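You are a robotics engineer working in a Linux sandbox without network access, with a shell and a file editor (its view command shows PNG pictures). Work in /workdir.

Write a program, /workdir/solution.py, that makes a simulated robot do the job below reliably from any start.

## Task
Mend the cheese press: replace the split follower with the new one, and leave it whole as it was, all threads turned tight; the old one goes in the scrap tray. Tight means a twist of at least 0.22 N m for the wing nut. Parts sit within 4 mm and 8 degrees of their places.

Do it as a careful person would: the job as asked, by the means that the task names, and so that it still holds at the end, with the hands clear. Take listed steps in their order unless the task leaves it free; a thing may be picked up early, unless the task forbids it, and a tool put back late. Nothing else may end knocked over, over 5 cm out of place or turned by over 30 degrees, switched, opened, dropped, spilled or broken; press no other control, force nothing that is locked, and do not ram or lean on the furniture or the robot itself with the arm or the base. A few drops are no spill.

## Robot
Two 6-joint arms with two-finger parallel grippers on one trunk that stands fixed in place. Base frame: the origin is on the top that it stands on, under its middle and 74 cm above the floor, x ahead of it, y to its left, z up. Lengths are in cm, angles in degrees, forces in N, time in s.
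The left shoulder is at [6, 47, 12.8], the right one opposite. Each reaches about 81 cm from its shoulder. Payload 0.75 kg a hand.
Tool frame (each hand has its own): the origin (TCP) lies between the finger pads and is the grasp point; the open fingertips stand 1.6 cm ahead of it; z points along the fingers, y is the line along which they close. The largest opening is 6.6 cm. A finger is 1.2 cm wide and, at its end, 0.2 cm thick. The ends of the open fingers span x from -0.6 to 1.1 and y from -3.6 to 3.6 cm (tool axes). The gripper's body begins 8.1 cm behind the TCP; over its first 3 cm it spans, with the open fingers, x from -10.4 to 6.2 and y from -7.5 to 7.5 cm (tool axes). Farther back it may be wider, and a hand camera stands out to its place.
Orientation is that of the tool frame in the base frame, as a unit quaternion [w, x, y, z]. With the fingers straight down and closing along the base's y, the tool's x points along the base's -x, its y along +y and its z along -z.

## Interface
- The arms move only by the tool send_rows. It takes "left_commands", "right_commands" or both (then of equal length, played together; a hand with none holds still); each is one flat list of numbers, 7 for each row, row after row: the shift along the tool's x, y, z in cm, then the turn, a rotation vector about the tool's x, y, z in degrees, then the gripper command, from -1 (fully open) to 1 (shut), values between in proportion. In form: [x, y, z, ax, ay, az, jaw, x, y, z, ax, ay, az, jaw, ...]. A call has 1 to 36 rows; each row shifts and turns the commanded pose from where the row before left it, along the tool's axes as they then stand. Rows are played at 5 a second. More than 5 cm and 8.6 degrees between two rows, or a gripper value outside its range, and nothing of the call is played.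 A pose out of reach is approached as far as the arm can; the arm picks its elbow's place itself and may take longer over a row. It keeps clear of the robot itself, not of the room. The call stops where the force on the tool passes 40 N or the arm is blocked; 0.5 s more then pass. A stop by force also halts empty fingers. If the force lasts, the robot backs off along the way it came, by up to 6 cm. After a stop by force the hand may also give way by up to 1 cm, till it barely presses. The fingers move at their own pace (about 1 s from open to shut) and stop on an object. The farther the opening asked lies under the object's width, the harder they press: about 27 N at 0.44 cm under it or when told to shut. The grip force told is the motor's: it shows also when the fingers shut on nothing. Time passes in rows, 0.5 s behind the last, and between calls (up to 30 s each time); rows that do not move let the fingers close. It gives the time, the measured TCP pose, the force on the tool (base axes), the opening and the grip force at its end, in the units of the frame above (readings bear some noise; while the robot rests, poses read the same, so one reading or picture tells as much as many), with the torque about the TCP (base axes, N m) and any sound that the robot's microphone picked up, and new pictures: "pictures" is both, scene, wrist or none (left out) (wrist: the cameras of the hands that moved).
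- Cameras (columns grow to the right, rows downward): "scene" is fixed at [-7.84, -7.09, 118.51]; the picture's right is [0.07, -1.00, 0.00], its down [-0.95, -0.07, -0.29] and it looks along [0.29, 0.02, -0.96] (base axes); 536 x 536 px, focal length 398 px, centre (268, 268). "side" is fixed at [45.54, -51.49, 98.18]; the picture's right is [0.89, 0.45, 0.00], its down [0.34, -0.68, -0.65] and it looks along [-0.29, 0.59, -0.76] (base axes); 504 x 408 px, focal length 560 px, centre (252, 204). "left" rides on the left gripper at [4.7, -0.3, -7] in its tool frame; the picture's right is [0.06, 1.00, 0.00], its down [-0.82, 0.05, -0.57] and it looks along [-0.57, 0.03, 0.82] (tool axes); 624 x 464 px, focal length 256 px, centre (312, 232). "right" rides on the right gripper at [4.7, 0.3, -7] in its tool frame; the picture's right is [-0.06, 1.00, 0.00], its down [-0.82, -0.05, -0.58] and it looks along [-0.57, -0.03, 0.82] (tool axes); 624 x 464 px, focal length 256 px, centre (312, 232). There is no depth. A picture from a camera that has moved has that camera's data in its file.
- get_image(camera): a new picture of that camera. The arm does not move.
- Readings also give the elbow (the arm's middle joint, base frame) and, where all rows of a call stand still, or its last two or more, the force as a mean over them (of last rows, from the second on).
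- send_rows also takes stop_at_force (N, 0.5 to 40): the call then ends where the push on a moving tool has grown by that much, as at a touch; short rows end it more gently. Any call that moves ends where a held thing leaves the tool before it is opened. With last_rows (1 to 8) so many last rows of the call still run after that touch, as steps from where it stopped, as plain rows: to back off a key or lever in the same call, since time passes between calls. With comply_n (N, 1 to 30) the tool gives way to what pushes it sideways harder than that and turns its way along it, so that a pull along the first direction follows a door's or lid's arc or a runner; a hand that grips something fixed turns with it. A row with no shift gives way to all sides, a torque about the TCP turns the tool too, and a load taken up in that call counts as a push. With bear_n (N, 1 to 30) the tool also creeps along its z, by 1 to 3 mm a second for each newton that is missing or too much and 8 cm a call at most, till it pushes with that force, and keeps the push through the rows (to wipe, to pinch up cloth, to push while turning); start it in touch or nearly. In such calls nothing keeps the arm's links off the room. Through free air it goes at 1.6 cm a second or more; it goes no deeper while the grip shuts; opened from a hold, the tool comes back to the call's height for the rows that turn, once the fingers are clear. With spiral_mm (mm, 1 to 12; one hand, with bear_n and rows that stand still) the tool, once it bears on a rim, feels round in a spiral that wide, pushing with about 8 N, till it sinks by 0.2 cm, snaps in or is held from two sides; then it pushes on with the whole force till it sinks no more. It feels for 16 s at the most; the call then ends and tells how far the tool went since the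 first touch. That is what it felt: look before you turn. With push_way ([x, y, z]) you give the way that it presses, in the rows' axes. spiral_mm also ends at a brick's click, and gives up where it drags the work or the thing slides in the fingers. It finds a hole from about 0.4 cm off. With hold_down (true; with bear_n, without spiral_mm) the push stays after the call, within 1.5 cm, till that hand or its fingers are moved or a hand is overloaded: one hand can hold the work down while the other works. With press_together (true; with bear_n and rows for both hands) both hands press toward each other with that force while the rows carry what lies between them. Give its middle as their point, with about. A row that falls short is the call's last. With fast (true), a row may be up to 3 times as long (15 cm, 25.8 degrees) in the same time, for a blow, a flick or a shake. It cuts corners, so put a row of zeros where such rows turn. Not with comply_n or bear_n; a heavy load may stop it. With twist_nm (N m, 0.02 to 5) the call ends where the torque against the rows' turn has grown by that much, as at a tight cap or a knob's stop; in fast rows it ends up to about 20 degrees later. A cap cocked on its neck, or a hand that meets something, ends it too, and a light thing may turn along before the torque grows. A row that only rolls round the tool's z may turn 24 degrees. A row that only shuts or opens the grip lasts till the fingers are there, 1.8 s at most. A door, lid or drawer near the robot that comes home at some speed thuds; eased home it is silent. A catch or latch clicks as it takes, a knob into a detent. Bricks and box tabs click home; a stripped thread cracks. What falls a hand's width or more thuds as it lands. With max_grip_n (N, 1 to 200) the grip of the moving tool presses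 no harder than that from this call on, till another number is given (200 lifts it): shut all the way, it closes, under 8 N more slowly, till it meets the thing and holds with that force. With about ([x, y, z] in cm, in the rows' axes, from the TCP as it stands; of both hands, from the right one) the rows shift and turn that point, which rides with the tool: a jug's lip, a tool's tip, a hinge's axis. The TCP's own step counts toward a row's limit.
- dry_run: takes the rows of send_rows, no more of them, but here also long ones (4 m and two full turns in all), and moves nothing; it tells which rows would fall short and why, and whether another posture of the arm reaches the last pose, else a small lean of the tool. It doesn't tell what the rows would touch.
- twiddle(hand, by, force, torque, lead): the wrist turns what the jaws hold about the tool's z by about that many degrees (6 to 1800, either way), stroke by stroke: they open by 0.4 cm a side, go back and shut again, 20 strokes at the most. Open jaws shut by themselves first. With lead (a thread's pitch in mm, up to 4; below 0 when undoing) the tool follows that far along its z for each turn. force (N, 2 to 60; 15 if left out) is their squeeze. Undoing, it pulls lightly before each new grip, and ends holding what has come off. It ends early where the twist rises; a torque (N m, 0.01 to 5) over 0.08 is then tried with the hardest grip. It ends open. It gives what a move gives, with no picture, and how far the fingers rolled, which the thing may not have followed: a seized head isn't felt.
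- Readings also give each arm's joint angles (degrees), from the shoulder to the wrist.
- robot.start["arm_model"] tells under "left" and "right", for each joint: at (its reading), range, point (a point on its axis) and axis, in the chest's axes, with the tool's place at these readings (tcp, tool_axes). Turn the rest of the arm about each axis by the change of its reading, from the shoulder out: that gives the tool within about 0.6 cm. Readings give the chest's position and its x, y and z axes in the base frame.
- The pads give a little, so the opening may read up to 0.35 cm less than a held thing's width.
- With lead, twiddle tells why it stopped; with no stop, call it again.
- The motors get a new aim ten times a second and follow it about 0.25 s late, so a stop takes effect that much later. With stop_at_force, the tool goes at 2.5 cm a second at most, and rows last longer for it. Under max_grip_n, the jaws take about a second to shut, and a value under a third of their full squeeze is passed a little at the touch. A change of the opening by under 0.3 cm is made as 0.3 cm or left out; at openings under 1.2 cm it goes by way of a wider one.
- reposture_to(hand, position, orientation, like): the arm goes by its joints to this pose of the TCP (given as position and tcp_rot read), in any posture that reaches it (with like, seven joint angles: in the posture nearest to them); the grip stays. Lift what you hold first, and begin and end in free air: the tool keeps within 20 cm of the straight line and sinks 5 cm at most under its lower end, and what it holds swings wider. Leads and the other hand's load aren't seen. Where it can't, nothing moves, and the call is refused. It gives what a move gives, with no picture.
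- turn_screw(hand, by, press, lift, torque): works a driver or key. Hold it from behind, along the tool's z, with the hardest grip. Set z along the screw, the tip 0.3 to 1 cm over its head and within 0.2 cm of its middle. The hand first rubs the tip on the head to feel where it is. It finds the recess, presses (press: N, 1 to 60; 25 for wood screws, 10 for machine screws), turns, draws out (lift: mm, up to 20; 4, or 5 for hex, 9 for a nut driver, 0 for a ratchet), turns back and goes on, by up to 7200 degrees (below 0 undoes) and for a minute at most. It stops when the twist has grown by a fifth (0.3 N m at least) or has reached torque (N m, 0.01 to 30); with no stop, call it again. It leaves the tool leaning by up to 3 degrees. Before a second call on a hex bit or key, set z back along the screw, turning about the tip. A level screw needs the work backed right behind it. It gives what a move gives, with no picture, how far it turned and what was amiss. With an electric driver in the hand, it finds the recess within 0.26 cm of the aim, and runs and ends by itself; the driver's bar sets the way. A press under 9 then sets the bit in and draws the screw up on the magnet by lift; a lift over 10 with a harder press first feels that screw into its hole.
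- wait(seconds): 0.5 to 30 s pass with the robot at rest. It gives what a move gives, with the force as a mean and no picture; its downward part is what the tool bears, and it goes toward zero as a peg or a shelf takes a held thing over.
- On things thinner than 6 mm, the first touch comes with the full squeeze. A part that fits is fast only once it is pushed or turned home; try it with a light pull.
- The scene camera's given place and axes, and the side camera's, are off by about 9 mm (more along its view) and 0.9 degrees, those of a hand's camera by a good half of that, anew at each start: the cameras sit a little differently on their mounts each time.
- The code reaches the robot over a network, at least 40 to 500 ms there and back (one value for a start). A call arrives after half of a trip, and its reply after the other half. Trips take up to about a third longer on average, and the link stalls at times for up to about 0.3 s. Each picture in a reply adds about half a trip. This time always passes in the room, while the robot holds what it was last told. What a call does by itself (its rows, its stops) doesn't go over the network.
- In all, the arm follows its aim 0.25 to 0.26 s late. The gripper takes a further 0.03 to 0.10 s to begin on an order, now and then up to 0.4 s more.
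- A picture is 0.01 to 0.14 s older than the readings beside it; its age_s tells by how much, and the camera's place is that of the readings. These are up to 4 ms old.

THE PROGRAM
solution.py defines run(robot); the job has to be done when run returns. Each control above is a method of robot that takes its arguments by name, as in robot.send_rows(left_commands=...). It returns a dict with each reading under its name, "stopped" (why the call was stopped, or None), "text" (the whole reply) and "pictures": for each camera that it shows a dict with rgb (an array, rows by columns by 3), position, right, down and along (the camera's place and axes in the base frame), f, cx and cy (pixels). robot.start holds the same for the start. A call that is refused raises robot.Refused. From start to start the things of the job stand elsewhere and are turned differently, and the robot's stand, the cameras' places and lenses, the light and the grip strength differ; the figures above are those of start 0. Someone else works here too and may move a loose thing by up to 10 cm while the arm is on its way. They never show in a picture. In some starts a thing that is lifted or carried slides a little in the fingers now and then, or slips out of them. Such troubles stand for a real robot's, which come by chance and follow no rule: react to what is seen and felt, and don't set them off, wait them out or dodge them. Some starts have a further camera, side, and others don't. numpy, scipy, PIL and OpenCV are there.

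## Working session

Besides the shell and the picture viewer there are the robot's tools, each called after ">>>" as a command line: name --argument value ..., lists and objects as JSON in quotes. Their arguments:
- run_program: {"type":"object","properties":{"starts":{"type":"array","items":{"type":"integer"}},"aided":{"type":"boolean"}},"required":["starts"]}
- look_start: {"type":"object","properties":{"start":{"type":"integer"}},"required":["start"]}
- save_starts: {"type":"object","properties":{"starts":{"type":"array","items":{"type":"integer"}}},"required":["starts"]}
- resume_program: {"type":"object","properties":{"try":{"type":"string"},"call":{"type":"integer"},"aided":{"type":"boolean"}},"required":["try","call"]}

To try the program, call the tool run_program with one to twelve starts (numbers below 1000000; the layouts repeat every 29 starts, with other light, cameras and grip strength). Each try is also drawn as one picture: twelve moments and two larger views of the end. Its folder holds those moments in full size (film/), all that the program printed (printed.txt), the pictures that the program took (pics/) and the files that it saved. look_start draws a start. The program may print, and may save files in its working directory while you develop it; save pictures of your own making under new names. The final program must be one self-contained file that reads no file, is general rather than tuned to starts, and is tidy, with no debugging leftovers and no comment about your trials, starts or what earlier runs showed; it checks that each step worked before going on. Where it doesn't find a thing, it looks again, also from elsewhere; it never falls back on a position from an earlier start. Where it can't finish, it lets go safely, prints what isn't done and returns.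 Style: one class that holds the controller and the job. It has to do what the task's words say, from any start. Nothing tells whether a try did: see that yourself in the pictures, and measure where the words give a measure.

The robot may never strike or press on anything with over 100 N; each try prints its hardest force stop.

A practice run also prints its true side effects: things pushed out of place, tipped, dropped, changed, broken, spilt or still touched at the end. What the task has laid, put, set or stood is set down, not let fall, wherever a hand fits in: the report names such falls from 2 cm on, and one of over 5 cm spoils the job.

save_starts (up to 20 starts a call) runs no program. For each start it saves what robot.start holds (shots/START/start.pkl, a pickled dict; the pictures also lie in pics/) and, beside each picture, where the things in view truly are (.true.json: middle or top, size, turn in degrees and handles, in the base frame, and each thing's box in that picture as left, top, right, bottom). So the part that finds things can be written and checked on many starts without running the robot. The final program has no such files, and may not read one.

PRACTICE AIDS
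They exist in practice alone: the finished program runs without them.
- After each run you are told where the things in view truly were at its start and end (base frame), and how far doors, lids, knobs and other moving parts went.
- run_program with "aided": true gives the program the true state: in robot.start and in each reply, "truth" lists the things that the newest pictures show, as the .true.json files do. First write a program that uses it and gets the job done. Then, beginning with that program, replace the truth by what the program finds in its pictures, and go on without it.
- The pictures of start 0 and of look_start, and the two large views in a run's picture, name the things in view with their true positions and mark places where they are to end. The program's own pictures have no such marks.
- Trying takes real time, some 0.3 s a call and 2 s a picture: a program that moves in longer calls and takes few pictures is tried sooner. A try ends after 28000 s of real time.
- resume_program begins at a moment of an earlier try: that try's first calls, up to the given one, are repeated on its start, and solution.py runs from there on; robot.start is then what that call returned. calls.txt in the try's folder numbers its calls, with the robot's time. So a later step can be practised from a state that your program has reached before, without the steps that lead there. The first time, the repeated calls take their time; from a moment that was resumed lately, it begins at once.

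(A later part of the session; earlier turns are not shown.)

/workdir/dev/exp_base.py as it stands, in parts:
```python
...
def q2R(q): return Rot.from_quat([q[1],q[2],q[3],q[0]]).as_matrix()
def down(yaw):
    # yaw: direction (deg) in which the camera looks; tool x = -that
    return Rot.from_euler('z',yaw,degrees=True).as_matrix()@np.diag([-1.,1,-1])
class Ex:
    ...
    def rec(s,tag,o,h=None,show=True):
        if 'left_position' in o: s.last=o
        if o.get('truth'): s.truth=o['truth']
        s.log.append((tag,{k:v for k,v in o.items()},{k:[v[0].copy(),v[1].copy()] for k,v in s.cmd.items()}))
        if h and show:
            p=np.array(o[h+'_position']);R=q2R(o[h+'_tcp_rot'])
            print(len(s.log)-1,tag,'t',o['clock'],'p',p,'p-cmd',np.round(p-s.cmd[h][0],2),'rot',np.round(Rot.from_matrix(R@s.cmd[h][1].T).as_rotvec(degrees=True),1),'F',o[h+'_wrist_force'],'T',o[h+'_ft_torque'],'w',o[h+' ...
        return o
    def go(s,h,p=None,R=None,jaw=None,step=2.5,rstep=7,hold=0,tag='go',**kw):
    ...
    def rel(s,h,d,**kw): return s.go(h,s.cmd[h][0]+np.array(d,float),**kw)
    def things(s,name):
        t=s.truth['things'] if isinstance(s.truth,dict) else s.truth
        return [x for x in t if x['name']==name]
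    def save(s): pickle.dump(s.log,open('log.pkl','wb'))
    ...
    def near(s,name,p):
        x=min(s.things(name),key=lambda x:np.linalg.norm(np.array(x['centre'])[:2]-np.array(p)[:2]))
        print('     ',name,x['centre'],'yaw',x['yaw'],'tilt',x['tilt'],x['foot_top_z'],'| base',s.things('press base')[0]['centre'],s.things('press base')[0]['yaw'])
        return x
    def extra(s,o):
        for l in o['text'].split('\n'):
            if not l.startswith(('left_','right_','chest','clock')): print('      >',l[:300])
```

>>> run_program --starts '[9]' --aided true

```text
start 9: the program ran to its end; ended at 330 s after 127 calls; force stops 0; side effects: none; picture: runs/004_start9/film.png
truly, at the start (base frame, cm): press base middle [16.5, 10.5, 9.3], turned 89.0 degrees; whey pan middle [16.5, 10.5, 3.8], turned 89.0 degrees; cheese mould middle [16.5, 10.5, 7.4], turned 89.0 degrees; new follower middle [25.0, -14.1, 1.6], turned 83.0 degrees; pusher block middle [16.5, 10.5, 12.7], turned 89.0 degrees; press bar middle [16.5, 10.5, 16.1], turned 89.0 degrees; wing nut middle [16.4, 0.5, 18.2], turned 89.0 degrees; wing nut middle [16.7, 20.5, 18.2], turned 89.0 degrees; split follower middle [16.5, 10.5, 10.5], turned 89.0 degrees; scrap top [4.0, -18.0, 0.4], turned 90.0 degrees
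truly, at the end (base frame, cm): press base middle [16.5, 10.5, 9.3], turned 89.0 degrees; whey pan middle [16.5, 10.5, 3.8], turned 89.0 degrees; cheese mould middle [16.5, 10.5, 7.4], turned 89.0 degrees; new follower middle [25.0, -14.1, 1.6], turned 83.0 degrees; pusher block middle [16.5, 10.5, 12.7], turned 89.0 degrees; press bar middle [16.5, 10.5, 16.1], turned 90.0 degrees; wing nut middle [16.4, 0.5, 18.2], turned 89.0 degrees; wing nut middle [16.7, 20.5, 19.0], turned -87.0 degrees; split follower middle [16.5, 10.5, 10.5], turned 89.0 degrees; scrap top [4.0, -18.0, 0.4], turned 90.0 degrees; leaflet middle [-19.6, 3.9, 13.3], turned 96.0 degrees; scrap tray middle [4.0, -18.0, 1.3], turned 90.0 degrees
t 290.8 p [17.   20.78 19.28] p-cmd [-0.05  0.01 -0.8 ] rot [  0.4   0.  -62.3] F [1.8, -3.5, -1.2] T [-0.15, 0.05, -0.01] w 1.6 25.7 
      wing nut [16.6, 20.5, 19.0] yaw 94.0 tilt 2 [17.7, 20.3] | base [16.5, 10.5, 9.3] 89.0
113 open t 292.2 p [16.98 21.01 19.22] p-cmd [-0.07  0.24 -0.86] rot [  0.9   0.5 -62.2] F [2.3, -5.4, 3.2] T [0.14, 0.16, 0.04] w 6.59 0.0 
114 back t 297.2 p [16.93 21.02 19.23] p-cmd [-0.12  0.25 -0.85] rot [  1.2   0.3 -61.3] F [0.1, 1.1, -0.4] T [-0.02, 0.14, 0.03] w 6.59 0.0 
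115 shut t 298.8 p [16.86 21.01 19.19] p-cmd [-0.19  0.24 -0.89] rot [  1.1   0.4 -61.8] F [-1.7, 2.2, 0.5] T [-0.25, -0.18, 0.0] w 1.6 26.4 
116 turn t 301.4 p [17.02 20.75 19.25] p-cmd [-0.03 -0.02 -0.83] rot [  0.4  -0.1 -62.3] F [0.8, -4.4, 0.3] T [-0.28, -0.11, -0.03] w 1.6 26.4 
      wing nut [16.6, 20.6, 19.0] yaw -86.0 tilt 2 [17.8, 20.3] | base [16.5, 10.5, 9.3] 89.0
117 open t 302.9 p [16.97 20.99 19.24] p-cmd [-0.08  0.22 -0.84] rot [  0.9   0.4 -62.2] F [0.9, -2.3, 1.1] T [-0.05, 0.11, 0.0] w 6.57 0.1 
118 back t 307.9 p [16.92 21.02 19.24] p-cmd [-0.13  0.25 -0.94] rot [  1.1   0.2 -61.2] F [-0.2, 1.1, 0.2] T [0.0, 0.09, 0.04] w 6.57 0.1 
119 shut t 309.3 p [16.88 21.01 19.26] p-cmd [-0.17  0.24 -0.92] rot [  1.1   0.5 -61.8] F [-1.1, 2.8, 1.3] T [-0.27, -0.23, -0.03] w 1.6 26.3 
120 turn t 312.0 p [16.99 20.76 19.27] p-cmd [-0.06 -0.01 -0.91] rot [  0.5   0.  -62.4] F [1.5, -4.6, 0.3] T [-0.16, -0.04, -0.01] w 1.6 25.7 
      wing nut [16.6, 20.6, 19.0] yaw 94.0 tilt 2 [17.7, 20.3] | base [16.5, 10.5, 9.3] 89.0
121 open t 313.9 p [17.02 20.76 19.27] p-cmd [-0.03 -0.01 -0.91] rot [  0.5  -0.2 -62.3] F [0.7, 0.2, 0.2] T [-0.27, 0.03, 0.0] w 6.59 0.1 
122 back t 318.9 p [17.01 21.   19.22] p-cmd [-0.04  0.23 -0.86] rot [  0.8   0.2 -61.6] F [0.7, -1.2, -0.6] T [-0.29, -0.21, 0.0] w 6.59 0.1 
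123 shut t 320.5 p [16.89 20.98 19.23] p-cmd [-0.16  0.21 -0.85] rot [  1.1   0.4 -61.9] F [-2.0, 2.3, -0.5] T [-0.27, -0.22, -0.01] w 1.6 26.3 
124 turn t 322.9 p [16.97 20.85 19.26] p-cmd [-0.08  0.08 -0.82] rot [  0.4   0.1 -62.7] F [1.6, -5.1, 2.1] T [0.22, 0.22, 0.03] w 1.58 25.6 
      wing nut [16.6, 20.6, 19.0] yaw -87.0 tilt 2 [17.7, 20.3] | base [16.5, 10.5, 9.3] 89.0
125 open t 324.8 p [17.02 20.84 19.25] p-cmd [-0.03  0.07 -0.83] rot [  0.4   0.  -62.6] F [2.4, -4.7, 3.4] T [0.26, 0.14, 0.03] w 6.59 0.1 
126 back t 329.8 p [16.93 21.02 19.25] p-cmd [-0.12  0.25 -0.83] rot [  1.    0.4 -61.8] F [0.8, 0.7, -0.4] T [-0.05, 0.09, 0.03] w 6.59 0.1
```

```bash
cd /workdir; d=$(ls -d runs/* | tail -1); echo $d; cut -c1-200 $d/printed.txt | head -40; grep 'wing nut' $d/printed.txt | cut -c15-70
```

```text
runs/004_start9
0 go t 3.2 p [17.13 20.74 26.99] p-cmd [ 0.1  -0.12 -0.19] rot [ 0.5 -0.1  0.4] F [3.8, -8.0, 5.8] T [0.28, 0.18, 0.05] w 6.59 0.1 
1 go t 6.4 p [17.07 20.76 23.12] p-cmd [ 0.04 -0.1  -0.06] rot [ 0.5 -0.2  0.5] F [3.0, -7.2, 4.1] T [0.24, 0.2, 0.04] w 6.59 0.1 
2 go t 7.9 p [17.01 20.95 19.31] p-cmd [-0.02  0.09  0.13] rot [ 0.2 -0.3  0.2] F [1.7, -3.9, 3.8] T [0.27, 0.21, 0.05] w 6.59 0.0 
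3 settle t 8.7 p [17.03 20.86 19.23] p-cmd [-0.02  0.09  0.18] rot [-0.1 -0.4  0.2] F [1.1, -1.9, 5.0] T [0.25, 0.21, 0.02] w 6.59 0.0 
4 go t 9.5 p [17.03 20.87 19.22] p-cmd [-0.02  0.1   0.17] rot [-0.1 -0.4  0.2] F [0.1, -2.0, 4.3] T [0.28, 0.21, 0.02] w 6.59 0.1 
5 shut t 11.3 p [17.04 20.83 19.2 ] p-cmd [-0.01  0.06  0.15] rot [-0.3 -0.4  0.2] F [0.2, -1.3, 6.6] T [0.29, 0.26, 0.01] w 4.27 25.9 
6 turn t 12.3 p [17.04 20.84 19.2 ] p-cmd [-0.01  0.07  0.15] rot [-0.2 -0.5 -2.2] F [0.2, 0.6, 5.6] T [-0.08, 0.02, -0.29] w 4.27 26.0 
      wing nut [16.7, 20.5, 18.2] yaw 97.0 tilt 0 [17.0, 19.4] | base [16.5, 10.5, 9.3] 89.0
      > left joints allow a turn about the tool's z of: [70.0, -270.0]
7 turn t 13.9 p [17.   20.87 19.22] p-cmd [-0.05  0.1   0.17] rot [-0.  -0.4 -0.6] F [-0.3, 0.5, 4.4] T [-0.27, -0.02, -0.03] w 4.27 25.9 
      wing nut [16.7, 20.5, 18.2] yaw 179.0 tilt 0 [17.0, 19.5] | base [16.5, 10.5, 9.3] 89.0
      > left joints allow a turn about the tool's z of: [150.0, -190.0]
8 turn t 15.6 p [16.95 20.83 19.22] p-cmd [-0.1   0.06  0.17] rot [-0.1 -0.4 -0.9] F [-1.7, 2.4, 2.4] T [0.59, -0.05, -0.09] w 4.27 26.2 
      wing nut [16.7, 20.5, 18.3] yaw -93.0 tilt 0 [17.0, 19.5] | base [16.5, 10.5, 9.3] 89.0
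      > left joints allow a turn about the tool's z of: [240.0, -110.0]
9 open t 17.3 p [16.98 20.84 19.22] p-cmd [-0.07  0.07  0.17] rot [-0.1 -0.4 -0.8] F [0.0, 1.7, -1.7] T [-0.24, 0.03, 0.04] w 6.57 0.0 
10 back t 22.3 p [17.09 20.92 19.22] p-cmd [ 0.04  0.15 -0.16] rot [ 0.1 -0.3  0.5] F [-1.1, 4.7, -1.6] T [-0.2, 0.02, 0.02] w 6.57 0.0 
11 shut t 24.1 p [17.09 20.84 19.21] p-cmd [ 0.04  0.07 -0.17] rot [-0.2 -0.4 -0.1] F [-2.7, 3.8, 0.7] T [-0.33, -0.27, 0.01] w 4.27 26.1 
12 turn t 26.5 p [16.91 20.84 19.25] p-cmd [-0.14  0.07 -0.13] rot [-0.1 -0.2 -0.9] F [-1.9, 0.9, -0.2] T [0.44, 0.0, -0.08] w 4.26 25.2 
      wing nut [16.7, 20.5, 18.3] yaw 86.0 tilt 0 [17.1, 19.6] | base [16.5, 10.5, 9.3] 89.0
      > left joints allow a turn about the tool's z of: [240.0, -110.0]
13 open t 27.7 p [16.94 20.85 19.25] p-cmd [-0.11  0.08 -0.13] rot [-0.1 -0.2 -0.3] F [-1.4, 2.2, -2.5] T [-0.23, 0.04, -0.02] w 6.55 0.1 
14 back t 32.7 p [17.11 20.92 19.25] p-cmd [ 0.06  0.15 -0.23] rot [ 0.2 -0.4  0.6] F [0.8, -0.2, 0.2] T [-0.01, 0.09, 0.01] w 6.55 0.1 
15 shut t 34.4 p [17.08 20.83 19.25] p-cmd [ 0.03  0.06 -0.23] rot [-0.1 -0.5  0. ] F [1.6, -1.3, 0.5] T [-0.03, 0.11, 0.0] w 4.26 26.0 
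16 turn t 36.8 p [16.93 20.83 19.26] p-cmd [-0.12  0.06 -0.22] rot [-0.1 -0.1 -0.7] F [-2.1, 1.4, -0.3] T [0.14, -0.03, -0.05] w 4.21 25.1 
      wing nut [16.7, 20.5, 18.4] yaw -95.0 tilt 0 [17.2, 19.6] | base [16.6, 10.5, 9.3] 89.0
17 open t 38.1 p [16.97 20.84 19.26] p-cmd [-0.08  0.07 -0.22] rot [ 0.1 -0.2 -0.2] F [-1.2, 2.4, -2.0] T [-0.28, 0.01, 0.04] w 6.59 0.1 
18 back t 43.1 p [17.04 20.86 19.25] p-cmd [-0.01  0.09 -0.33] rot [-0.1 -0.2  0. ] F [2.1, -5.1, 3.9] T [0.29, 0.17, 0.0] w 6.59 0.0 
19 shut t 44.8 p [17.07 20.86 19.25] p-cmd [ 0.02  0.09 -0.33] rot [ 0.  -0.4  0. ] F [-1.0, 1.3, -0.1] T [-0.11, -0.25, -0.01] w 4.21 26.2 
20 turn t 47.3 p [16.95 20.83 19.16] p-cmd [-0.1   0.06 -0.42] rot [ 0.1 -0.1 -0.9] F [-2.3, 2.3, -0.2] T [0.17, -0.04, -0.04] w 4.1 22.9 
      wing nut [16.7, 20.5, 18.5] yaw 84.0 tilt 0 [17.2, 19.7] | base [16.6, 10.5, 9.3] 89.0
21 open t 49.0 p [16.97 20.84 19.16] p-cmd [-0.08  0.07 -0.42] rot [ 0.  -0.2 -0.7] F [-0.5, 2.1, -1.2] T [-0.21, 0.04, -0.01] w 6.59 0.0 
22 back t 54.0 p [17.05 20.92 19.19] p-cmd [ 0.    0.15 -0.39] rot [ 0.2 -0.2  0.2] F [1.1, -0.7, 1.1] T [0.25, 0.17, 0.04] w 6.59 0.1 
23 shut t 55.7 p [17.04 20.82 19.17] p-cmd [-0.01  0.05 -0.41] rot [ 0.  -0.3 -0.2] F [-1.4, 2.3, -0.6] T [-0.32, -0.01, 0.0] w 4.12 26.1 
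24 turn t 58.2 p [16.97 20.86 19.19] p-cmd [-0.08  0.09 -0.39] rot [ 0.1 -0.1 -0.9] F [-2.8, 3.1, 0.3] T [0.04, -0.16, -0.05] w 4.09 25.3 
      wing nut [16.7, 20.5, 18.5] yaw -96.0 tilt 0 [17.3, 19.7] | base [16.6, 10.5, 9.3] 89.0
25 open t 60.0 p [17.   20.87 19.19] p-cmd [-0.05  0.1  -0.39] rot [ 0.  -0.2 -0.7] F [0.7, 0.5, -0.9] T [-0.21, 0.0, 0.04] w 6.59 0.0 
26 back t 65.0 p [17.07 20.83 19.2 ] p-cmd [ 0.02  0.06 -0.48] rot [-0.1 -0.3 -0.1] F [2.2, -6.9, 3.5] T [0.3, 0.24, 0.01] w 6.59 0.1 
27 shut t 66.8 p [17.09 20.83 19.2 ] p-cmd [ 0.04  0.06 -0.48] rot [ 0.  -0.4  0. ] F [-0.8, 1.3, 0.5] T [-0.22, -0.23, -0.01] w 4.09 26.2 
28 turn t 69.2 p [16.92 20.83 19.21] p-cmd [-0.13  0.06 -0.47] rot [ 0.  -0.2 -0.9] F [0.3, -2.7, 3.0] T [0.51, 0.03, -0.04] w 4.07 25.5 
 [16.7, 20.5, 18.2] yaw 97.0 tilt 0 [17.0, 19.4] | base 
 [16.7, 20.5, 18.2] yaw 179.0 tilt 0 [17.0, 19.5] | base
 [16.7, 20.5, 18.3] yaw -93.0 tilt 0 [17.0, 19.5] | base
 [16.7, 20.5, 18.3] yaw 86.0 tilt 0 [17.1, 19.6] | base 
 [16.7, 20.5, 18.4] yaw -95.0 tilt 0 [17.2, 19.6] | base
 [16.7, 20.5, 18.5] yaw 84.0 tilt 0 [17.2, 19.7] | base 
 [16.7, 20.5, 18.5] yaw -96.0 tilt 0 [17.3, 19.7] | base
 [16.7, 20.5, 18.6] yaw 83.0 tilt 0 [17.4, 19.8] | base 
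 [16.7, 20.5, 18.6] yaw -99.0 tilt 0 [17.4, 19.9] | base
 [16.7, 20.5, 18.7] yaw 79.0 tilt 0 [17.5, 19.9] | base 
 [16.7, 20.5, 18.8] yaw -102.0 tilt 0 [17.5, 20.0] | bas
 [16.7, 20.5, 18.8] yaw 76.0 tilt 0 [17.6, 20.1] | base 
 [16.7, 20.5, 18.9] yaw -107.0 tilt 0 [17.7, 20.1] | bas
 [16.7, 20.5, 19.0] yaw 70.0 tilt 0 [17.7, 20.2] | base 
 [16.7, 20.5, 19.0] yaw 66.0 tilt 0 [17.7, 20.2] | base 
 [16.6, 20.5, 19.0] yaw -86.0 tilt 2 [17.8, 20.3] | base
 [16.6, 20.5, 19.0] yaw 95.0 tilt 2 [17.7, 20.3] | base 
 [16.6, 20.5, 19.0] yaw -85.0 tilt 1 [17.7, 20.3] | base
 [16.6, 20.5, 19.0] yaw 94.0 tilt 2 [17.7, 20.3] | base 
 [16.6, 20.5, 19.0] yaw -86.0 tilt 2 [17.8, 20.3] | base
 [16.6, 20.5, 19.0] yaw 94.0 tilt 1 [17.7, 20.3] | base 
 [16.6, 20.5, 19.0] yaw -85.0 tilt 2 [17.7, 20.3] | base
 [16.6, 20.5, 19.0] yaw 94.0 tilt 2 [17.7, 20.3] | base 
 [16.6, 20.5, 19.0] yaw -86.0 tilt 2 [17.7, 20.3] | base
 [16.6, 20.5, 19.0] yaw 94.0 tilt 2 [17.7, 20.3] | base 
 [16.6, 20.5, 19.0] yaw -86.0 tilt 2 [17.7, 20.3] | base
 [16.6, 20.5, 19.0] yaw 94.0 tilt 2 [17.7, 20.3] | base 
 [16.6, 20.5, 19.0] yaw -86.0 tilt 2 [17.7, 20.3] | base
 [16.6, 20.5, 19.0] yaw 94.0 tilt 2 [17.7, 20.3] | base 
 [16.6, 20.6, 19.0] yaw -86.0 tilt 2 [17.8, 20.3] | base
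 [16.6, 20.6, 19.0] yaw 94.0 tilt 2 [17.7, 20.3] | base 
 [16.6, 20.6, 19.0] yaw -87.0 tilt 2 [17.7, 20.3] | base
```

```bash
cd /workdir; d=$(ls -d runs/* | tail -1); grep -v 'joints allow' $d/printed.txt | cut -c1-300 | awk '/^48 /,/^61 /'; cd dev; python3 lv.py 004 3 2 "(160,60,460,300)" 4 5 8 39 55 71
```

```text
48 turn t 122.4 p [16.96 20.85 19.24] p-cmd [-0.09  0.08 -0.74] rot [ 0.1 -0.1 -1.3] F [0.1, -4.3, 2.5] T [0.43, -0.02, -0.05] w 3.95 24.7 
      wing nut [16.7, 20.5, 18.9] yaw -107.0 tilt 0 [17.7, 20.1] | base [16.6, 10.5, 9.3] 89.0
49 open t 124.1 p [16.98 20.86 19.24] p-cmd [-0.07  0.09 -0.74] rot [ 0.  -0.2 -1.3] F [0.0, 0.9, -1.8] T [-0.29, 0.03, 0.03] w 6.59 0.1 
50 back t 129.1 p [17.02 20.89 19.22] p-cmd [-0.03  0.12 -0.86] rot [ 0.1 -0.1 -0.6] F [1.0, -3.8, 2.0] T [0.28, 0.03, 0.0] w 6.59 0.1 
51 shut t 130.8 p [17.04 20.86 19.22] p-cmd [-0.01  0.09 -0.86] rot [-0.1 -0.3 -0.6] F [-0.3, 1.0, -0.7] T [-0.17, 0.04, 0.02] w 3.93 26.1 
52 turn t 133.2 p [16.99 20.86 19.23] p-cmd [-0.06  0.09 -0.85] rot [ 0.  -0.2 -0.9] F [-0.8, 0.0, -0.8] T [0.05, -0.03, -0.02] w 3.88 25.1 
      wing nut [16.7, 20.5, 19.0] yaw 70.0 tilt 0 [17.7, 20.2] | base [16.6, 10.5, 9.3] 89.0
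53 open t 134.4 p [17.02 20.87 19.23] p-cmd [-0.03  0.1  -0.85] rot [ 0.  -0.3 -0.3] F [-0.3, 1.2, -1.0] T [-0.24, 0.03, -0.02] w 6.58 0.1 
54 back t 139.7 p [17.1  20.91 19.24] p-cmd [ 0.05  0.14 -0.84] rot [ 0.2 -0.3 -0.2] F [0.9, -0.5, 0.9] T [0.2, 0.03, 0.01] w 6.58 0.1 
55 shut t 140.9 p [17.12 20.86 19.23] p-cmd [ 0.07  0.09 -0.85] rot [ 0.  -0.4 -0.2] F [-0.8, 0.9, 0.5] T [-0.08, -0.22, 0.06] w 3.82 26.1 
56 turn t 142.4 p [17.3  21.15 19.18] p-cmd [ 0.25  0.38 -0.9 ] rot [   0.2    2.3 -135.9] F [-0.7, 1.0, -0.3] T [-0.36, -0.04, 0.04] w 1.58 25.1 stopped in row 3 (left hand): the held thing left the tool; the commanded pose is now the measured one
      wing nut [16.7, 20.5, 19.0] yaw 66.0 tilt 0 [17.7, 20.2] | base [16.5, 10.5, 9.3] 89.0
57 open t 143.9 p [17.34 21.14 19.18] p-cmd [ 0.29  0.37 -0.9 ] rot [   0.3    2.2 -135.8] F [1.1, 0.4, -0.8] T [-0.3, -0.04, 0.01] w 6.59 0.0 
58 back t 147.3 p [17.05 21.09 19.21] p-cmd [ 0.    0.32 -0.87] rot [  0.6   0.7 -60.9] F [-0.6, 0.9, -1.1] T [-0.12, 0.02, 0.03] w 6.59 0.1 
59 shut t 148.9 p [16.88 20.97 19.18] p-cmd [-0.17  0.2  -0.9 ] rot [  0.6   0.6 -61.4] F [0.5, -3.9, 3.1] T [0.31, 0.15, 0.01] w 1.67 25.8 
60 turn t 151.4 p [16.96 20.82 19.22] p-cmd [-0.09  0.05 -0.86] rot [  0.5   0.  -62.1] F [1.5, -3.7, 0.4] T [-0.09, 0.07, 0.0] w 1.58 25.9 
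      wing nut [16.6, 20.5, 19.0] yaw -86.0 tilt 2 [17.8, 20.3] | base [16.5, 10.5, 9.3] 89.0
61 open t 153.2 p [16.97 20.85 19.22] p-cmd [-0.08  0.08 -0.86] rot [  0.5   0.1 -61.9] F [-1.5, 2.2, -1.6] T [-0.27, -0.23, -0.05] w 6.55 0.1 
```

View /tmp/a.png

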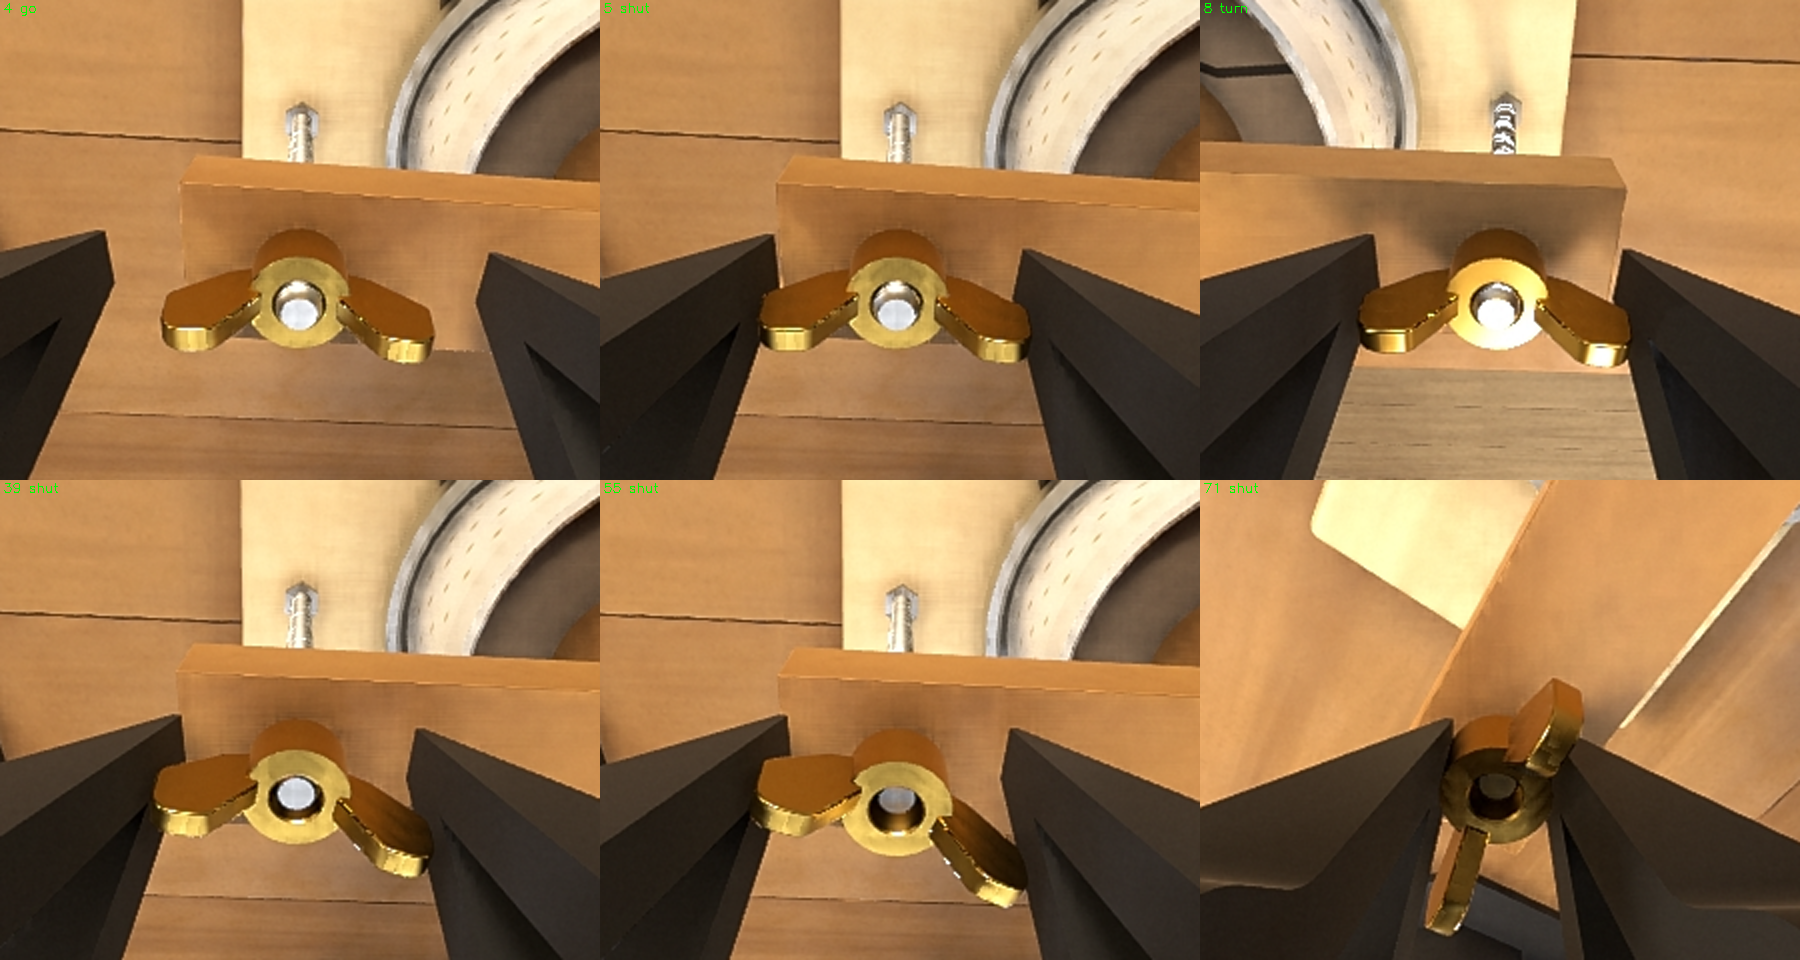

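```bash
cd /workdir && cat > dev/e3.py <<'EOF'
def run(robot):
    e=Ex(robot);h='left'
    try:
        N=np.array([16.72,20.5,19.3]);P=N-[-0.31,-0.36,0.42]
        C=Rot.from_rotvec([1.05-.3,0.1+.2,-0.84],degrees=True).as_matrix()
        e.go(h,P,C@down(-100));e.go(h,R=C@down(0),rstep=20);e.go(h,R=C@down(93),rstep=20,pictures='wrist')
        def rows(l,**kw): return e.rec('rows',robot.send_rows(left_commands=[float(x) for a,j in l for x in [0,0,0,0,0,a,j]],**kw),h)
        for k in range(10):
            o=rows([(0,1)]+[(22.5,1)]*8+[(0,1),(0,-1)]+[(-22.5,-1)]*8+[(0,-1)]);x=e.near('wing nut',N)
        for k in range(4):
            rows([(0,1)],pictures='wrist')
            for i in range(18):
                o=rows([(10,1)]);x=e.near('wing nut',N)
                if 'sound' in o['text']: e.extra(o)
            rows([(0,-1)]+[(-22.5,-1)]*8)
        e.rel(h,[0,0,5],jaw=-1)
        for dz in (-0.004,-0.014,-0.03):
            e.rec('tiny',robot.send_rows(left_commands=[0,0,dz,0,0,0,-1]*36),h)
            e.rec('tiny',robot.send_rows(left_commands=[0,0,dz,0,0,0,-1]*36),h)
        for dz in (-0.004,-0.014,-0.03):
            e.rec('tinyroll',robot.send_rows(left_commands=[0,0,dz,0,0,3,-1]*36),h)
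            e.rec('tinyroll',robot.send_rows(left_commands=[0,0,dz,0,0,-3,-1]*36),h)
    finally: e.save(); print(' '*3000)
EOF
cat dev/exp_base.py dev/e3.py > solution.py
```

```text
(no output)
```

>>> resume_program --try "004_start9" --call 127 --aided true

```text
start 9: the program ran to its end; ended at 572 s after 106 calls; force stops 0; side effects: cp base is still touched; picture: runs/005_start9/film.png
truly, at the start (base frame, cm): press base middle [16.5, 10.5, 9.3], turned 89.0 degrees; whey pan middle [16.5, 10.5, 3.8], turned 89.0 degrees; cheese mould middle [16.5, 10.5, 7.4], turned 89.0 degrees; new follower middle [25.0, -14.1, 1.6], turned 83.0 degrees; pusher block middle [16.5, 10.5, 12.7], turned 89.0 degrees; press bar middle [16.5, 10.5, 16.1], turned 89.0 degrees; wing nut middle [16.4, 0.5, 18.2], turned 89.0 degrees; wing nut middle [16.7, 20.5, 18.2], turned 89.0 degrees; split follower middle [16.5, 10.5, 10.5], turned 89.0 degrees; scrap top [4.0, -18.0, 0.4], turned 90.0 degrees
truly, at the end (base frame, cm): press base middle [15.2, 10.8, 9.3], turned 79.0 degrees; whey pan middle [15.2, 10.8, 3.8], turned 79.0 degrees; cheese mould middle [15.2, 10.7, 7.4], turned 79.0 degrees; new follower middle [25.0, -14.1, 1.6], turned 83.0 degrees; pusher block middle [15.2, 10.7, 12.7], turned 79.0 degrees; press bar middle [15.3, 10.6, 16.1], turned 79.0 degrees; wing nut middle [13.3, 1.0, 18.2], turned 79.0 degrees; wing nut middle [17.2, 20.6, 18.2], turned -110.0 degrees; split follower middle [15.2, 10.7, 10.5], turned 79.0 degrees; scrap top [4.0, -18.0, 0.4], turned 90.0 degrees; leaflet middle [-19.6, 3.9, 13.3], turned 96.0 degrees
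```

```bash
cd /workdir; d=$(ls -d runs/* | tail -1); echo $d; grep -v 'joints allow' $d/printed.txt | sed -E 's/p-cmd \[[^]]*\] rot \[[^]]*\]//; s/ +/ /g' | tr '\n' '~' | sed 's/~ wing nut/ N/g' | tr '~' '\n' | sed -E 's/\[16.., 20.., [0-9.]*\] yaw/yaw/; s/rows //; s/F \[[^]]*\]//' | cut -c1-200 | awk 'NR<16 || NR>45 || NR%4==0'
```

```text
runs/005_start9
0 go t 334.6 p [17.18 20.82 18.93]  T [0.32, 0.02, -0.02] w 6.59 0.1 
1 go t 336.2 p [17.21 20.82 18.9 ]  T [0.14, 0.2, 0.01] w 6.59 0.0 
2 go t 337.8 p [17.21 20.84 18.88]  T [0.12, 0.17, 0.0] w 6.59 0.1 
3 t 344.1 p [17.07 20.86 18.82]  T [0.27, 0.15, -0.02] w 6.52 0.1  N yaw 108.0 tilt 0 [17.7, 20.1] | base [16.5, 10.5, 9.3] 89.0
4 t 349.9 p [17.1 20.85 18.77]  T [0.34, 0.06, -0.02] w 6.54 0.1  N yaw -65.0 tilt 0 [17.6, 20.1] | base [16.5, 10.5, 9.3] 89.0
5 t 355.9 p [17.12 20.89 18.74]  T [0.3, 0.12, -0.01] w 6.59 0.0  N yaw 118.0 tilt 0 [17.6, 20.0] | base [16.5, 10.5, 9.3] 89.0
6 t 361.9 p [17.15 20.96 18.7 ]  T [0.32, 0.06, -0.06] w 6.59 0.0  N yaw -62.0 tilt 0 [17.5, 19.9] | base [16.5, 10.5, 9.3] 89.0
7 t 367.9 p [17.15 20.93 18.67]  T [0.32, 0.08, -0.01] w 6.59 0.0  N yaw 119.0 tilt 0 [17.4, 19.9] | base [16.5, 10.5, 9.3] 89.0
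8 t 374.1 p [17.05 20.89 18.67]  T [0.18, 0.12, -0.03] w 6.58 0.1  N yaw -60.0 tilt 0 [17.4, 19.8] | base [16.5, 10.5, 9.3] 89.0
9 t 380.3 p [17.08 20.92 18.68]  T [0.25, 0.07, -0.03] w 6.59 0.1  N yaw 120.0 tilt 0 [17.3, 19.8] | base [16.5, 10.5, 9.3] 89.0
10 t 386.3 p [17.08 20.9 18.67]  T [0.17, 0.17, -0.01] w 6.59 0.0  N yaw -60.0 tilt 0 [17.2, 19.7] | base [16.5, 10.5, 9.3] 89.0
11 t 392.1 p [17.09 20.9 18.67]  T [0.17, 0.08, -0.05] w 6.57 0.0  N yaw 122.0 tilt 0 [17.2, 19.6] | base [16.5, 10.5, 9.3] 89.0
12 t 397.9 p [17.09 20.89 18.67]  T [0.25, 0.06, -0.06] w 6.59 0.1  N yaw -58.0 tilt 0 [17.1, 19.6] | base [16.6, 10.5, 9.3] 89.0
13 t 399.5 p [16.99 20.84 18.66]  T [0.17, 0.12, 0.01] w 1.6 25.8 
14 t 400.4 p [16.99 20.84 18.66]  T [0.12, -0.02, 0.0] w 1.6 26.0  N yaw -68.0 tilt 0 [17.1, 19.6] | base [16.6, 10.5, 9.3] 89.0
15 t 401.2 p [16.98 20.84 18.66]  T [0.0, -0.05, 0.05] w 1.6 26.4  N yaw -78.0 tilt 0 [17.1, 19.6] | base [16.6, 10.5, 9.3] 89.0
19 t 404.5 p [16.95 20.85 18.64]  T [-0.12, -0.1, 0.05] w 1.6 26.1  N yaw -119.0 tilt 0 [17.1, 19.6] | base [16.6, 10.5, 9.3] 89.0
23 t 407.8 p [16.94 20.87 18.63]  T [-0.16, -0.05, 0.02] w 1.6 25.5  N yaw -160.0 tilt 0 [17.1, 19.5] | base [16.6, 10.5, 9.3] 89.0
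27 t 411.0 p [16.95 20.89 18.63]  T [-0.22, -0.1, 0.05] w 1.6 26.1  N yaw 160.0 tilt 0 [17.1, 19.5] | base [16.6, 10.5, 9.3] 89.0
31 t 414.3 p [16.98 20.9 18.62]  T [-0.09, 0.02, 0.13] w 1.6 26.0  N yaw 121.0 tilt 0 [17.1, 19.5] | base [16.6, 10.5, 9.3] 89.0
35 t 420.5 p [16.99 20.85 18.69]  T [0.17, 0.01, 0.04] w 1.58 25.9  N yaw 99.0 tilt 0 [17.1, 19.5] | base [16.6, 10.5, 9.3] 89.0
39 t 423.7 p [16.98 20.85 18.68]  T [0.03, -0.07, 0.06] w 1.58 26.2  N yaw 59.0 tilt 0 [17.0, 19.5] | base [16.6, 10.5, 9.3] 89.0
43 t 427.0 p [16.97 20.87 18.67]  T [-0.02, -0.02, 0.03] w 1.58 26.1  N yaw 19.0 tilt 0 [17.0, 19.5] | base [16.6, 10.5, 9.3] 89.0
45 t 428.6 p [16.98 20.87 18.66]  T [0.07, 0.07, 0.06] w 1.58 26.3  N yaw -1.0 tilt 0 [17.0, 19.5] | base [16.6, 10.5, 9.3] 89.0
46 t 429.5 p [16.98 20.87 18.66]  T [0.18, 0.11, 0.1] w 1.58 26.1  N yaw -11.0 tilt 0 [17.0, 19.5] | base [16.6, 10.5, 9.3] 89.0
47 t 430.3 p [16.98 20.88 18.65]  T [0.12, 0.12, 0.1] w 1.58 26.4  N yaw -21.0 tilt 0 [17.0, 19.5] | base [16.6, 10.5, 9.3] 89.0
48 t 431.1 p [16.98 20.88 18.65]  T [0.15, 0.13, 0.05] w 1.58 25.9  N yaw -31.0 tilt 0 [17.0, 19.5] | base [16.6, 10.5, 9.3] 89.0
49 t 431.9 p [16.98 20.88 18.65]  T [0.23, 0.16, 0.12] w 1.58 25.7  N yaw -41.0 tilt 0 [17.0, 19.5] | base [16.6, 10.5, 9.3] 89.0
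50 t 432.7 p [17. 20.87 18.62]  T [0.04, 0.05, 0.13] w 1.58 26.2  N yaw -51.0 tilt 0 [17.0, 19.5] | base [16.6, 10.5, 9.3] 89.0
51 t 433.6 p [17.01 20.87 18.62]  T [0.17, 0.1, 0.06] w 1.58 25.9  N yaw -61.0 tilt 0 [17.0, 19.5] | base [16.6, 10.5, 9.3] 89.0
52 t 436.6 p [17.06 20.93 18.72]  T [0.3, 0.06, 0.0] w 6.57 0.0 
53 t 438.0 p [17.01 20.91 18.69]  T [0.23, 0.15, 0.04] w 1.6 26.2 
54 t 438.9 p [17.01 20.91 18.69]  T [0.24, 0.23, 0.05] w 1.58 25.7  N yaw -71.0 tilt 0 [17.0, 19.4] | base [16.6, 10.5, 9.3] 89.0
55 t 439.7 p [17.01 20.91 18.69]  T [0.28, 0.23, 0.2] w 1.58 26.2  N yaw -81.0 tilt 0 [17.0, 19.4] | base [16.6, 10.5, 9.3] 89.0
56 t 440.5 p [17.02 20.9 18.69]  T [0.35, 0.03, 0.27] w 1.58 25.9  N yaw -90.0 tilt 0 [17.0, 19.4] | base [16.6, 10.5, 9.3] 89.0
57 t 441.3 p [16.99 20.86 18.68]  T [0.22, -0.03, 0.32] w 1.61 25.4  N yaw -95.0 tilt 0 [17.0, 19.4] | base [16.6, 10.5, 9.3] 89.0
58 t 442.1 p [16.98 20.86 18.68]  T [0.29, 0.1, 0.62] w 1.64 25.8  N yaw -101.0 tilt 0 [17.0, 19.4] | base [16.6, 10.5, 9.3] 89.0
59 t 442.9 p [17.09 20.9 18.7 ]  T [-0.13, -0.2, 1.18] w 1.82 26.0  N yaw -101.0 tilt 0 [17.0, 19.4] | base [16.6, 10.5, 9.3] 89.0
60 t 443.8 p [17.5 20.97 18.67]  T [0.33, 0.01, 1.08] w 1.83 25.6  N [17.1, 20.6, 18.2] yaw -112.0 tilt 0 [17.0, 19.4] | base [15.2, 10.8, 9.3] 79.0
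61 t 445.0 p [17.51 21. 18.66]  T [-0.17, 0.1, 0.35] w 1.72 26.3 stopped in row 1 (left hand): the arm was blocked; the commanded pose is now the measured one N [17.1, 20.6, 18.2] yaw -112.0 tilt 0 [1
62 t 445.8 p [17.52 21. 18.66]  T [0.56, -0.34, 1.88] w 1.74 25.9  N [17.1, 20.6, 18.2] yaw -112.0 tilt 0 [17.0, 19.4] | base [15.2, 10.8, 9.3] 79.0
63 t 446.8 p [17.51 20.98 18.67]  T [-0.34, -0.04, 0.51] w 1.76 25.3 stopped in row 1 (left hand): the arm was blocked; the commanded pose is now the measured one N [17.1, 20.6, 18.2] yaw -112.0 tilt 
64 t 447.6 p [17.5 20.99 18.67]  T [0.53, -0.58, 1.98] w 1.75 25.9  N [17.1, 20.6, 18.2] yaw -112.0 tilt 0 [17.0, 19.4] | base [15.2, 10.8, 9.3] 79.0
65 t 448.4 p [17.51 21. 18.67]  T [-0.32, 0.02, 0.25] w 1.71 25.7 stopped in row 1 (left hand): the arm was blocked; the commanded pose is now the measured one N [17.1, 20.6, 18.2] yaw -112.0 tilt 0 [
66 t 449.2 p [17.51 21. 18.67]  T [0.35, -0.67, 1.69] w 1.72 26.4  N [17.1, 20.6, 18.2] yaw -112.0 tilt 0 [17.0, 19.4] | base [15.2, 10.8, 9.3] 79.0
67 t 450.3 p [17.5 20.97 18.69]  T [-0.45, -0.25, 0.58] w 1.81 26.2 stopped in row 1 (left hand): the arm was blocked; the commanded pose is now the measured one N [17.1, 20.6, 18.2] yaw -112.0 tilt 0
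68 t 451.2 p [17.49 20.94 18.69]  T [0.55, -0.55, 1.82] w 1.88 26.1  N [17.1, 20.6, 18.2] yaw -112.0 tilt 0 [17.0, 19.4] | base [15.2, 10.8, 9.3] 79.0
69 t 452.3 p [17.49 20.93 18.74]  T [-0.49, -0.28, 0.68] w 1.9 26.0 stopped in row 1 (left hand): the arm was blocked; the commanded pose is now the measured one N [17.1, 20.6, 18.2] yaw -112.0 tilt 0
70 t 453.1 p [17.49 20.94 18.74]  T [0.69, -0.5, 2.14] w 1.9 26.2  N [17.2, 20.6, 18.2] yaw -112.0 tilt 0 [17.0, 19.4] | base [15.2, 10.8, 9.3] 79.0
71 t 453.8 p [17.51 20.95 18.74]  T [-0.37, -0.04, 0.47] w 1.79 25.5 stopped in row 1 (left hand): the arm was blocked; the commanded pose is now the measured one N [17.2, 20.6, 18.2] yaw -112.0 tilt 
72 t 456.0 p [17.52 20.96 18.74]  T [-0.08, -0.15, -0.03] w 6.57 0.1 
73 t 457.4 p [17.41 21.04 18.71]  T [0.12, -0.37, -0.18] w 1.68 26.1 
74 t 458.3 p [17.45 20.97 18.73]  T [0.44, -0.13, 0.09] w 1.6 26.5  N [17.2, 20.6, 18.2] yaw -100.0 tilt 0 [17.0, 19.4] | base [15.2, 10.8, 9.3] 79.0
75 t 459.1 p [17.48 20.92 18.73]  T [0.41, -0.16, 0.28] w 1.62 26.2  N [17.2, 20.6, 18.2] yaw -102.0 tilt 0 [17.0, 19.4] | base [15.2, 10.8, 9.3] 79.0
76 t 459.9 p [17.47 20.81 18.72]  T [0.32, -0.21, 0.24] w 1.68 26.1  N [17.2, 20.6, 18.2] yaw -103.0 tilt 0 [17.0, 19.4] | base [15.2, 10.8, 9.3] 79.0
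77 t 460.8 p [17.37 20.66 18.72]  T [0.2, -0.13, 0.07] w 1.62 25.4  N [17.2, 20.6, 18.2] yaw -103.0 tilt 0 [17.0, 19.4] | base [15.2, 10.8, 9.3] 79.0
78 t 461.6 p [17.24 20.55 18.75]  T [-0.28, -0.41, 0.15] w 1.55 25.9  N [17.2, 20.6, 18.2] yaw -103.0 tilt 0 [17.0, 19.4] | base [15.2, 10.8, 9.3] 79.0
79 t 462.5 p [17.12 20.49 18.74]  T [-0.25, -0.38, 0.33] w 1.54 26.1  N [17.2, 20.6, 18.2] yaw -105.0 tilt 0 [17.0, 19.4] | base [15.2, 10.8, 9.3] 79.0
80 t 463.3 p [17.07 20.53 18.77]  T [0.22, -0.08, 0.58] w 1.55 25.8  N [17.2, 20.6, 18.2] yaw -112.0 tilt 0 [17.0, 19.4] | base [15.2, 10.8, 9.3] 79.0
81 t 464.1 p [17.21 20.58 18.75]  T [0.19, 0.24, 0.62] w 1.78 26.0  N [17.1, 20.6, 18.2] yaw -112.0 tilt 0 [17.0, 19.4] | base [15.2, 10.8, 9.3] 79.0
82 t 465.0 p [17.35 20.69 18.76]  T [0.37, 0.36, 0.8] w 2.04 26.3  N [17.1, 20.6, 18.2] yaw -112.0 tilt 0 [17.0, 19.4] | base [15.2, 10.8, 9.3] 79.0
83 t 466.3 p [17.39 20.74 18.74]  T [-0.18, 0.08, 0.48] w 1.97 26.2 stopped in row 1 (left hand): the arm was blocked; the commanded pose is now the measured one N [17.2, 20.6, 18.2] yaw -112.0 tilt 0
84 t 467.1 p [17.39 20.72 18.75]  T [0.3, 0.06, 1.74] w 2.03 26.3  N [17.2, 20.6, 18.2] yaw -112.0 tilt 0 [17.0, 19.4] | base [15.2, 10.8, 9.3] 79.0
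85 t 468.2 p [17.06 20.33 18.8 ]  T [0.45, 0.03, 0.29] w 2.3 25.6 stopped in row 1 (left hand): the arm was blocked; the commanded pose is now the measured one N [17.2, 20.6, 18.2] yaw -112.0 tilt 0 [
86 t 469.0 p [16.89 20.27 18.83]  T [0.0, -0.26, 0.62] w 2.41 26.2  N [17.2, 20.6, 18.2] yaw -112.0 tilt 0 [17.0, 19.4] | base [15.2, 10.8, 9.3] 79.0
87 t 469.9 p [16.61 20.25 18.83]  T [-0.01, -0.26, 0.49] w 2.56 26.1  N [17.2, 20.6, 18.2] yaw -112.0 tilt 0 [17.0, 19.4] | base [15.2, 10.8, 9.3] 79.0
88 t 470.7 p [15.88 19.91 18.84]  T [0.37, 0.02, -0.18] w 1.29 5.2  N [17.2, 20.6, 18.2] yaw -112.0 tilt 0 [17.0, 19.4] | base [15.2, 10.8, 9.3] 79.0
89 t 472.1 p [15.77 19.79 18.96]  T [0.25, 0.02, -0.06] w 0.0 17.9 stopped in row 1 (left hand): the held thing left the tool; the commanded pose is now the measured one N [17.2, 20.6, 18.2] yaw -110.
90 t 473.0 p [15.74 19.84 18.96]  T [-0.37, -0.08, 0.15] w 0.0 18.3  N [17.2, 20.6, 18.2] yaw -110.0 tilt 0 [17.0, 19.4] | base [15.2, 10.8, 9.3] 79.0
91 t 473.9 p [15.72 19.94 18.95]  T [-0.3, -0.03, 0.16] w 0.0 17.9  N [17.2, 20.6, 18.2] yaw -110.0 tilt 0 [17.0, 19.4] | base [15.2, 10.8, 9.3] 79.0
92 t 477.5 p [15.77 19.63 19.14]  T [-0.22, -0.09, 0.02] w 6.59 0.1 
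93 go t 478.5 p [16.21 20.01 23.36]  T [-0.29, -0.07, 0.0] w 6.59 0.1 
94 tiny t 486.4 p [16.23 19.98 23.57]  T [-0.23, -0.05, 0.03] w 6.59 0.0 
95 tiny t 494.2 p [16.27 19.99 23.69]  T [-0.18, -0.01, 0.0] w 6.59 0.0 
96 tiny t 502.1 p [16.29 20.03 23.95]  T [-0.25, -0.11, 0.01] w 6.59 0.0 
97 tiny t 509.9 p [16.33 20.08 24.35]  T [-0.31, -0.13, 0.07] w 6.59 0.1 
98 tiny t 517.7 p [16.43 20.2 25.41]  T [-0.32, -0.14, 0.05] w 6.59 0.1 
99 tiny t 525.5 p [16.53 20.24 26.68]  T [-0.29, -0.2, 0.04] w 6.59 0.0 
100 tinyroll t 533.3 p [16.62 20.19 26.76]  T [-0.16, -0.11, 0.03] w 6.59 0.1 
101 tinyroll t 541.2 p [16.66 20.23 26.73]  T [0.27, 0.23, -0.05] w 6.59 0.1 
102 tinyroll t 549.0 p [16.65 20.28 27.04]  T [-0.29, -0.12, 0.07] w 6.59 0.0 
103 tinyroll t 556.8 p [16.71 20.3 27.4 ]  T [-0.25, -0.24, 0.02] w 6.59 0.1 
104 tinyroll t 564.6 p [16.75 20.38 28.54]  T [-0.25, -0.13, 0.01] w 6.59 0.0 
105 tinyroll t 572.4 p [16.89 20.39 29.42]  T [-0.27, -0.06, 0.02] w 6.59 0.1 
 
```

```bash
cd /workdir && cat >> dev/exp_base.py <<'EOF'
    def travel(s,h,p,roll,C=np.eye(3),**kw):
        S=np.array([6,47. if h=='left' else -47.])
        p0=np.array(s.last[h+'_position']);R0=q2R(s.last[h+'_tcp_rot'])
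        cyl=lambda p:np.array([np.hypot(*(p[:2]-S)),np.degrees(np.arctan2(p[1]-S[1],p[0]-S[0])),p[2]])
        a=cyl(p0);b=cyl(np.array(p,float));y0=np.degrees(np.arctan2(-R0[1,0],-R0[0,0]));r0=(y0-a[1]+180)%360-180
        C0=R0@down(y0).T;dC=Rot.from_matrix(C@C0.T).as_rotvec()
        n=int(max(2,np.ceil(max(np.linalg.norm([b[0]-a[0],b[2]-a[2],np.radians(b[1]-a[1])*max(a[0],b[0])])/3.5,abs(b[1]-a[1]+roll-r0)/8))))
        rows=[];pc,Rc=p0,R0
        for t in np.arange(1,n+1)/n:
            c=a+(b-a)*t;pn=np.array([S[0]+c[0]*np.cos(np.radians(c[1])),S[1]+c[0]*np.sin(np.radians(c[1])),c[2]]);Rn=Rot.from_rotvec(dC*t).as_matrix()@C0@down(c[1]+r0+(roll-r0)*t)
            rows.append(list(Rc.T@(pn-pc))+list(Rot.from_matrix(Rc.T@Rn).as_rotvec(degrees=True))+[s.jaw[h]]);pc,Rc=pn,Rn
        s.cmd[h]=[pc,Rc]
        for k in range(0,len(rows),36):
            kk=dict(kw)
            if k+36<len(rows): kk.pop('pictures',None)
            o=s.r.send_rows(**{h+'_commands':[float(x) for r in rows[k:k+36] for x in r]},**kk)
            if o['stopped']: break
        return s.rec('travel',o,h)
def azim(h,p): return np.degrees(np.arctan2(p[1]-(47 if h=='left' else -47),p[0]-6))
def wrap(a): return (a+180)%360-180
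def hand(p): return 'left' if p[1]>0 else 'right'
EOF
cat > dev/e4.py <<'EOF'
def run(robot):
    e=Ex(robot)
    try:
        home=lambda h:e.travel(h,[30,47 if h=='left' else -47,31],0)
        for h in('left','right'):
            if abs(e.last[h+'_position'][1])<44: home(h)
        e.rec('scene',robot.get_image(camera='scene'))
        b=e.things('press base')[0];c=np.array(b['centre']);H=hand(c)
        nuts=[np.array(x['centre']) for x in e.things('wing nut')];nf=np.array(e.things('new follower')[0]['centre'])
        for h in (H,'left' if H=='right' else 'right'):
            if h==H:
                e.travel(h,[c[0],c[1],29],0,pictures='wrist')
                r=(b['yaw']-azim(h,c)+90)%180-90
                e.travel(h,[c[0],c[1],21.5],r,pictures='wrist')
                e.travel(h,[c[0],c[1],25],r-90*np.sign(r),pictures='wrist')
            else:
                e.travel(h,[17,10 if h=='left' else -10,29],0,pictures='wrist')
            for n in nuts:
                if hand(n)!=h: continue
                away=wrap(np.degrees(np.arctan2(n[1],n[0]))-azim(h,n)) if np.hypot(*n[:2])<18 else 0
                away=np.clip(away,-70,70)
                for r in (-90,0,90): e.travel(h,[n[0],n[1],24],away+r,pictures='wrist')
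            if hand(nf)==h:
                e.rel(h,[0,0,2])
                e.travel(h,[nf[0],nf[1],26],0,pictures='wrist')
                if np.hypot(*nf[:2])>16 and min(np.hypot(*(n-nf)[:2]) for n in nuts)>14:
                    e.travel(h,[nf[0],nf[1],14],0,pictures='wrist')
                    e.travel(h,[nf[0],nf[1],7],0,pictures='wrist')
                    e.travel(h,[nf[0],nf[1],28],0)
            if h==H: e.rel(h,[0,0,3]);home(h)
    finally: e.save(); print(' '*3000)
EOF
cat dev/exp_base.py dev/e4.py > solution.py
```

```text
(no output)
```

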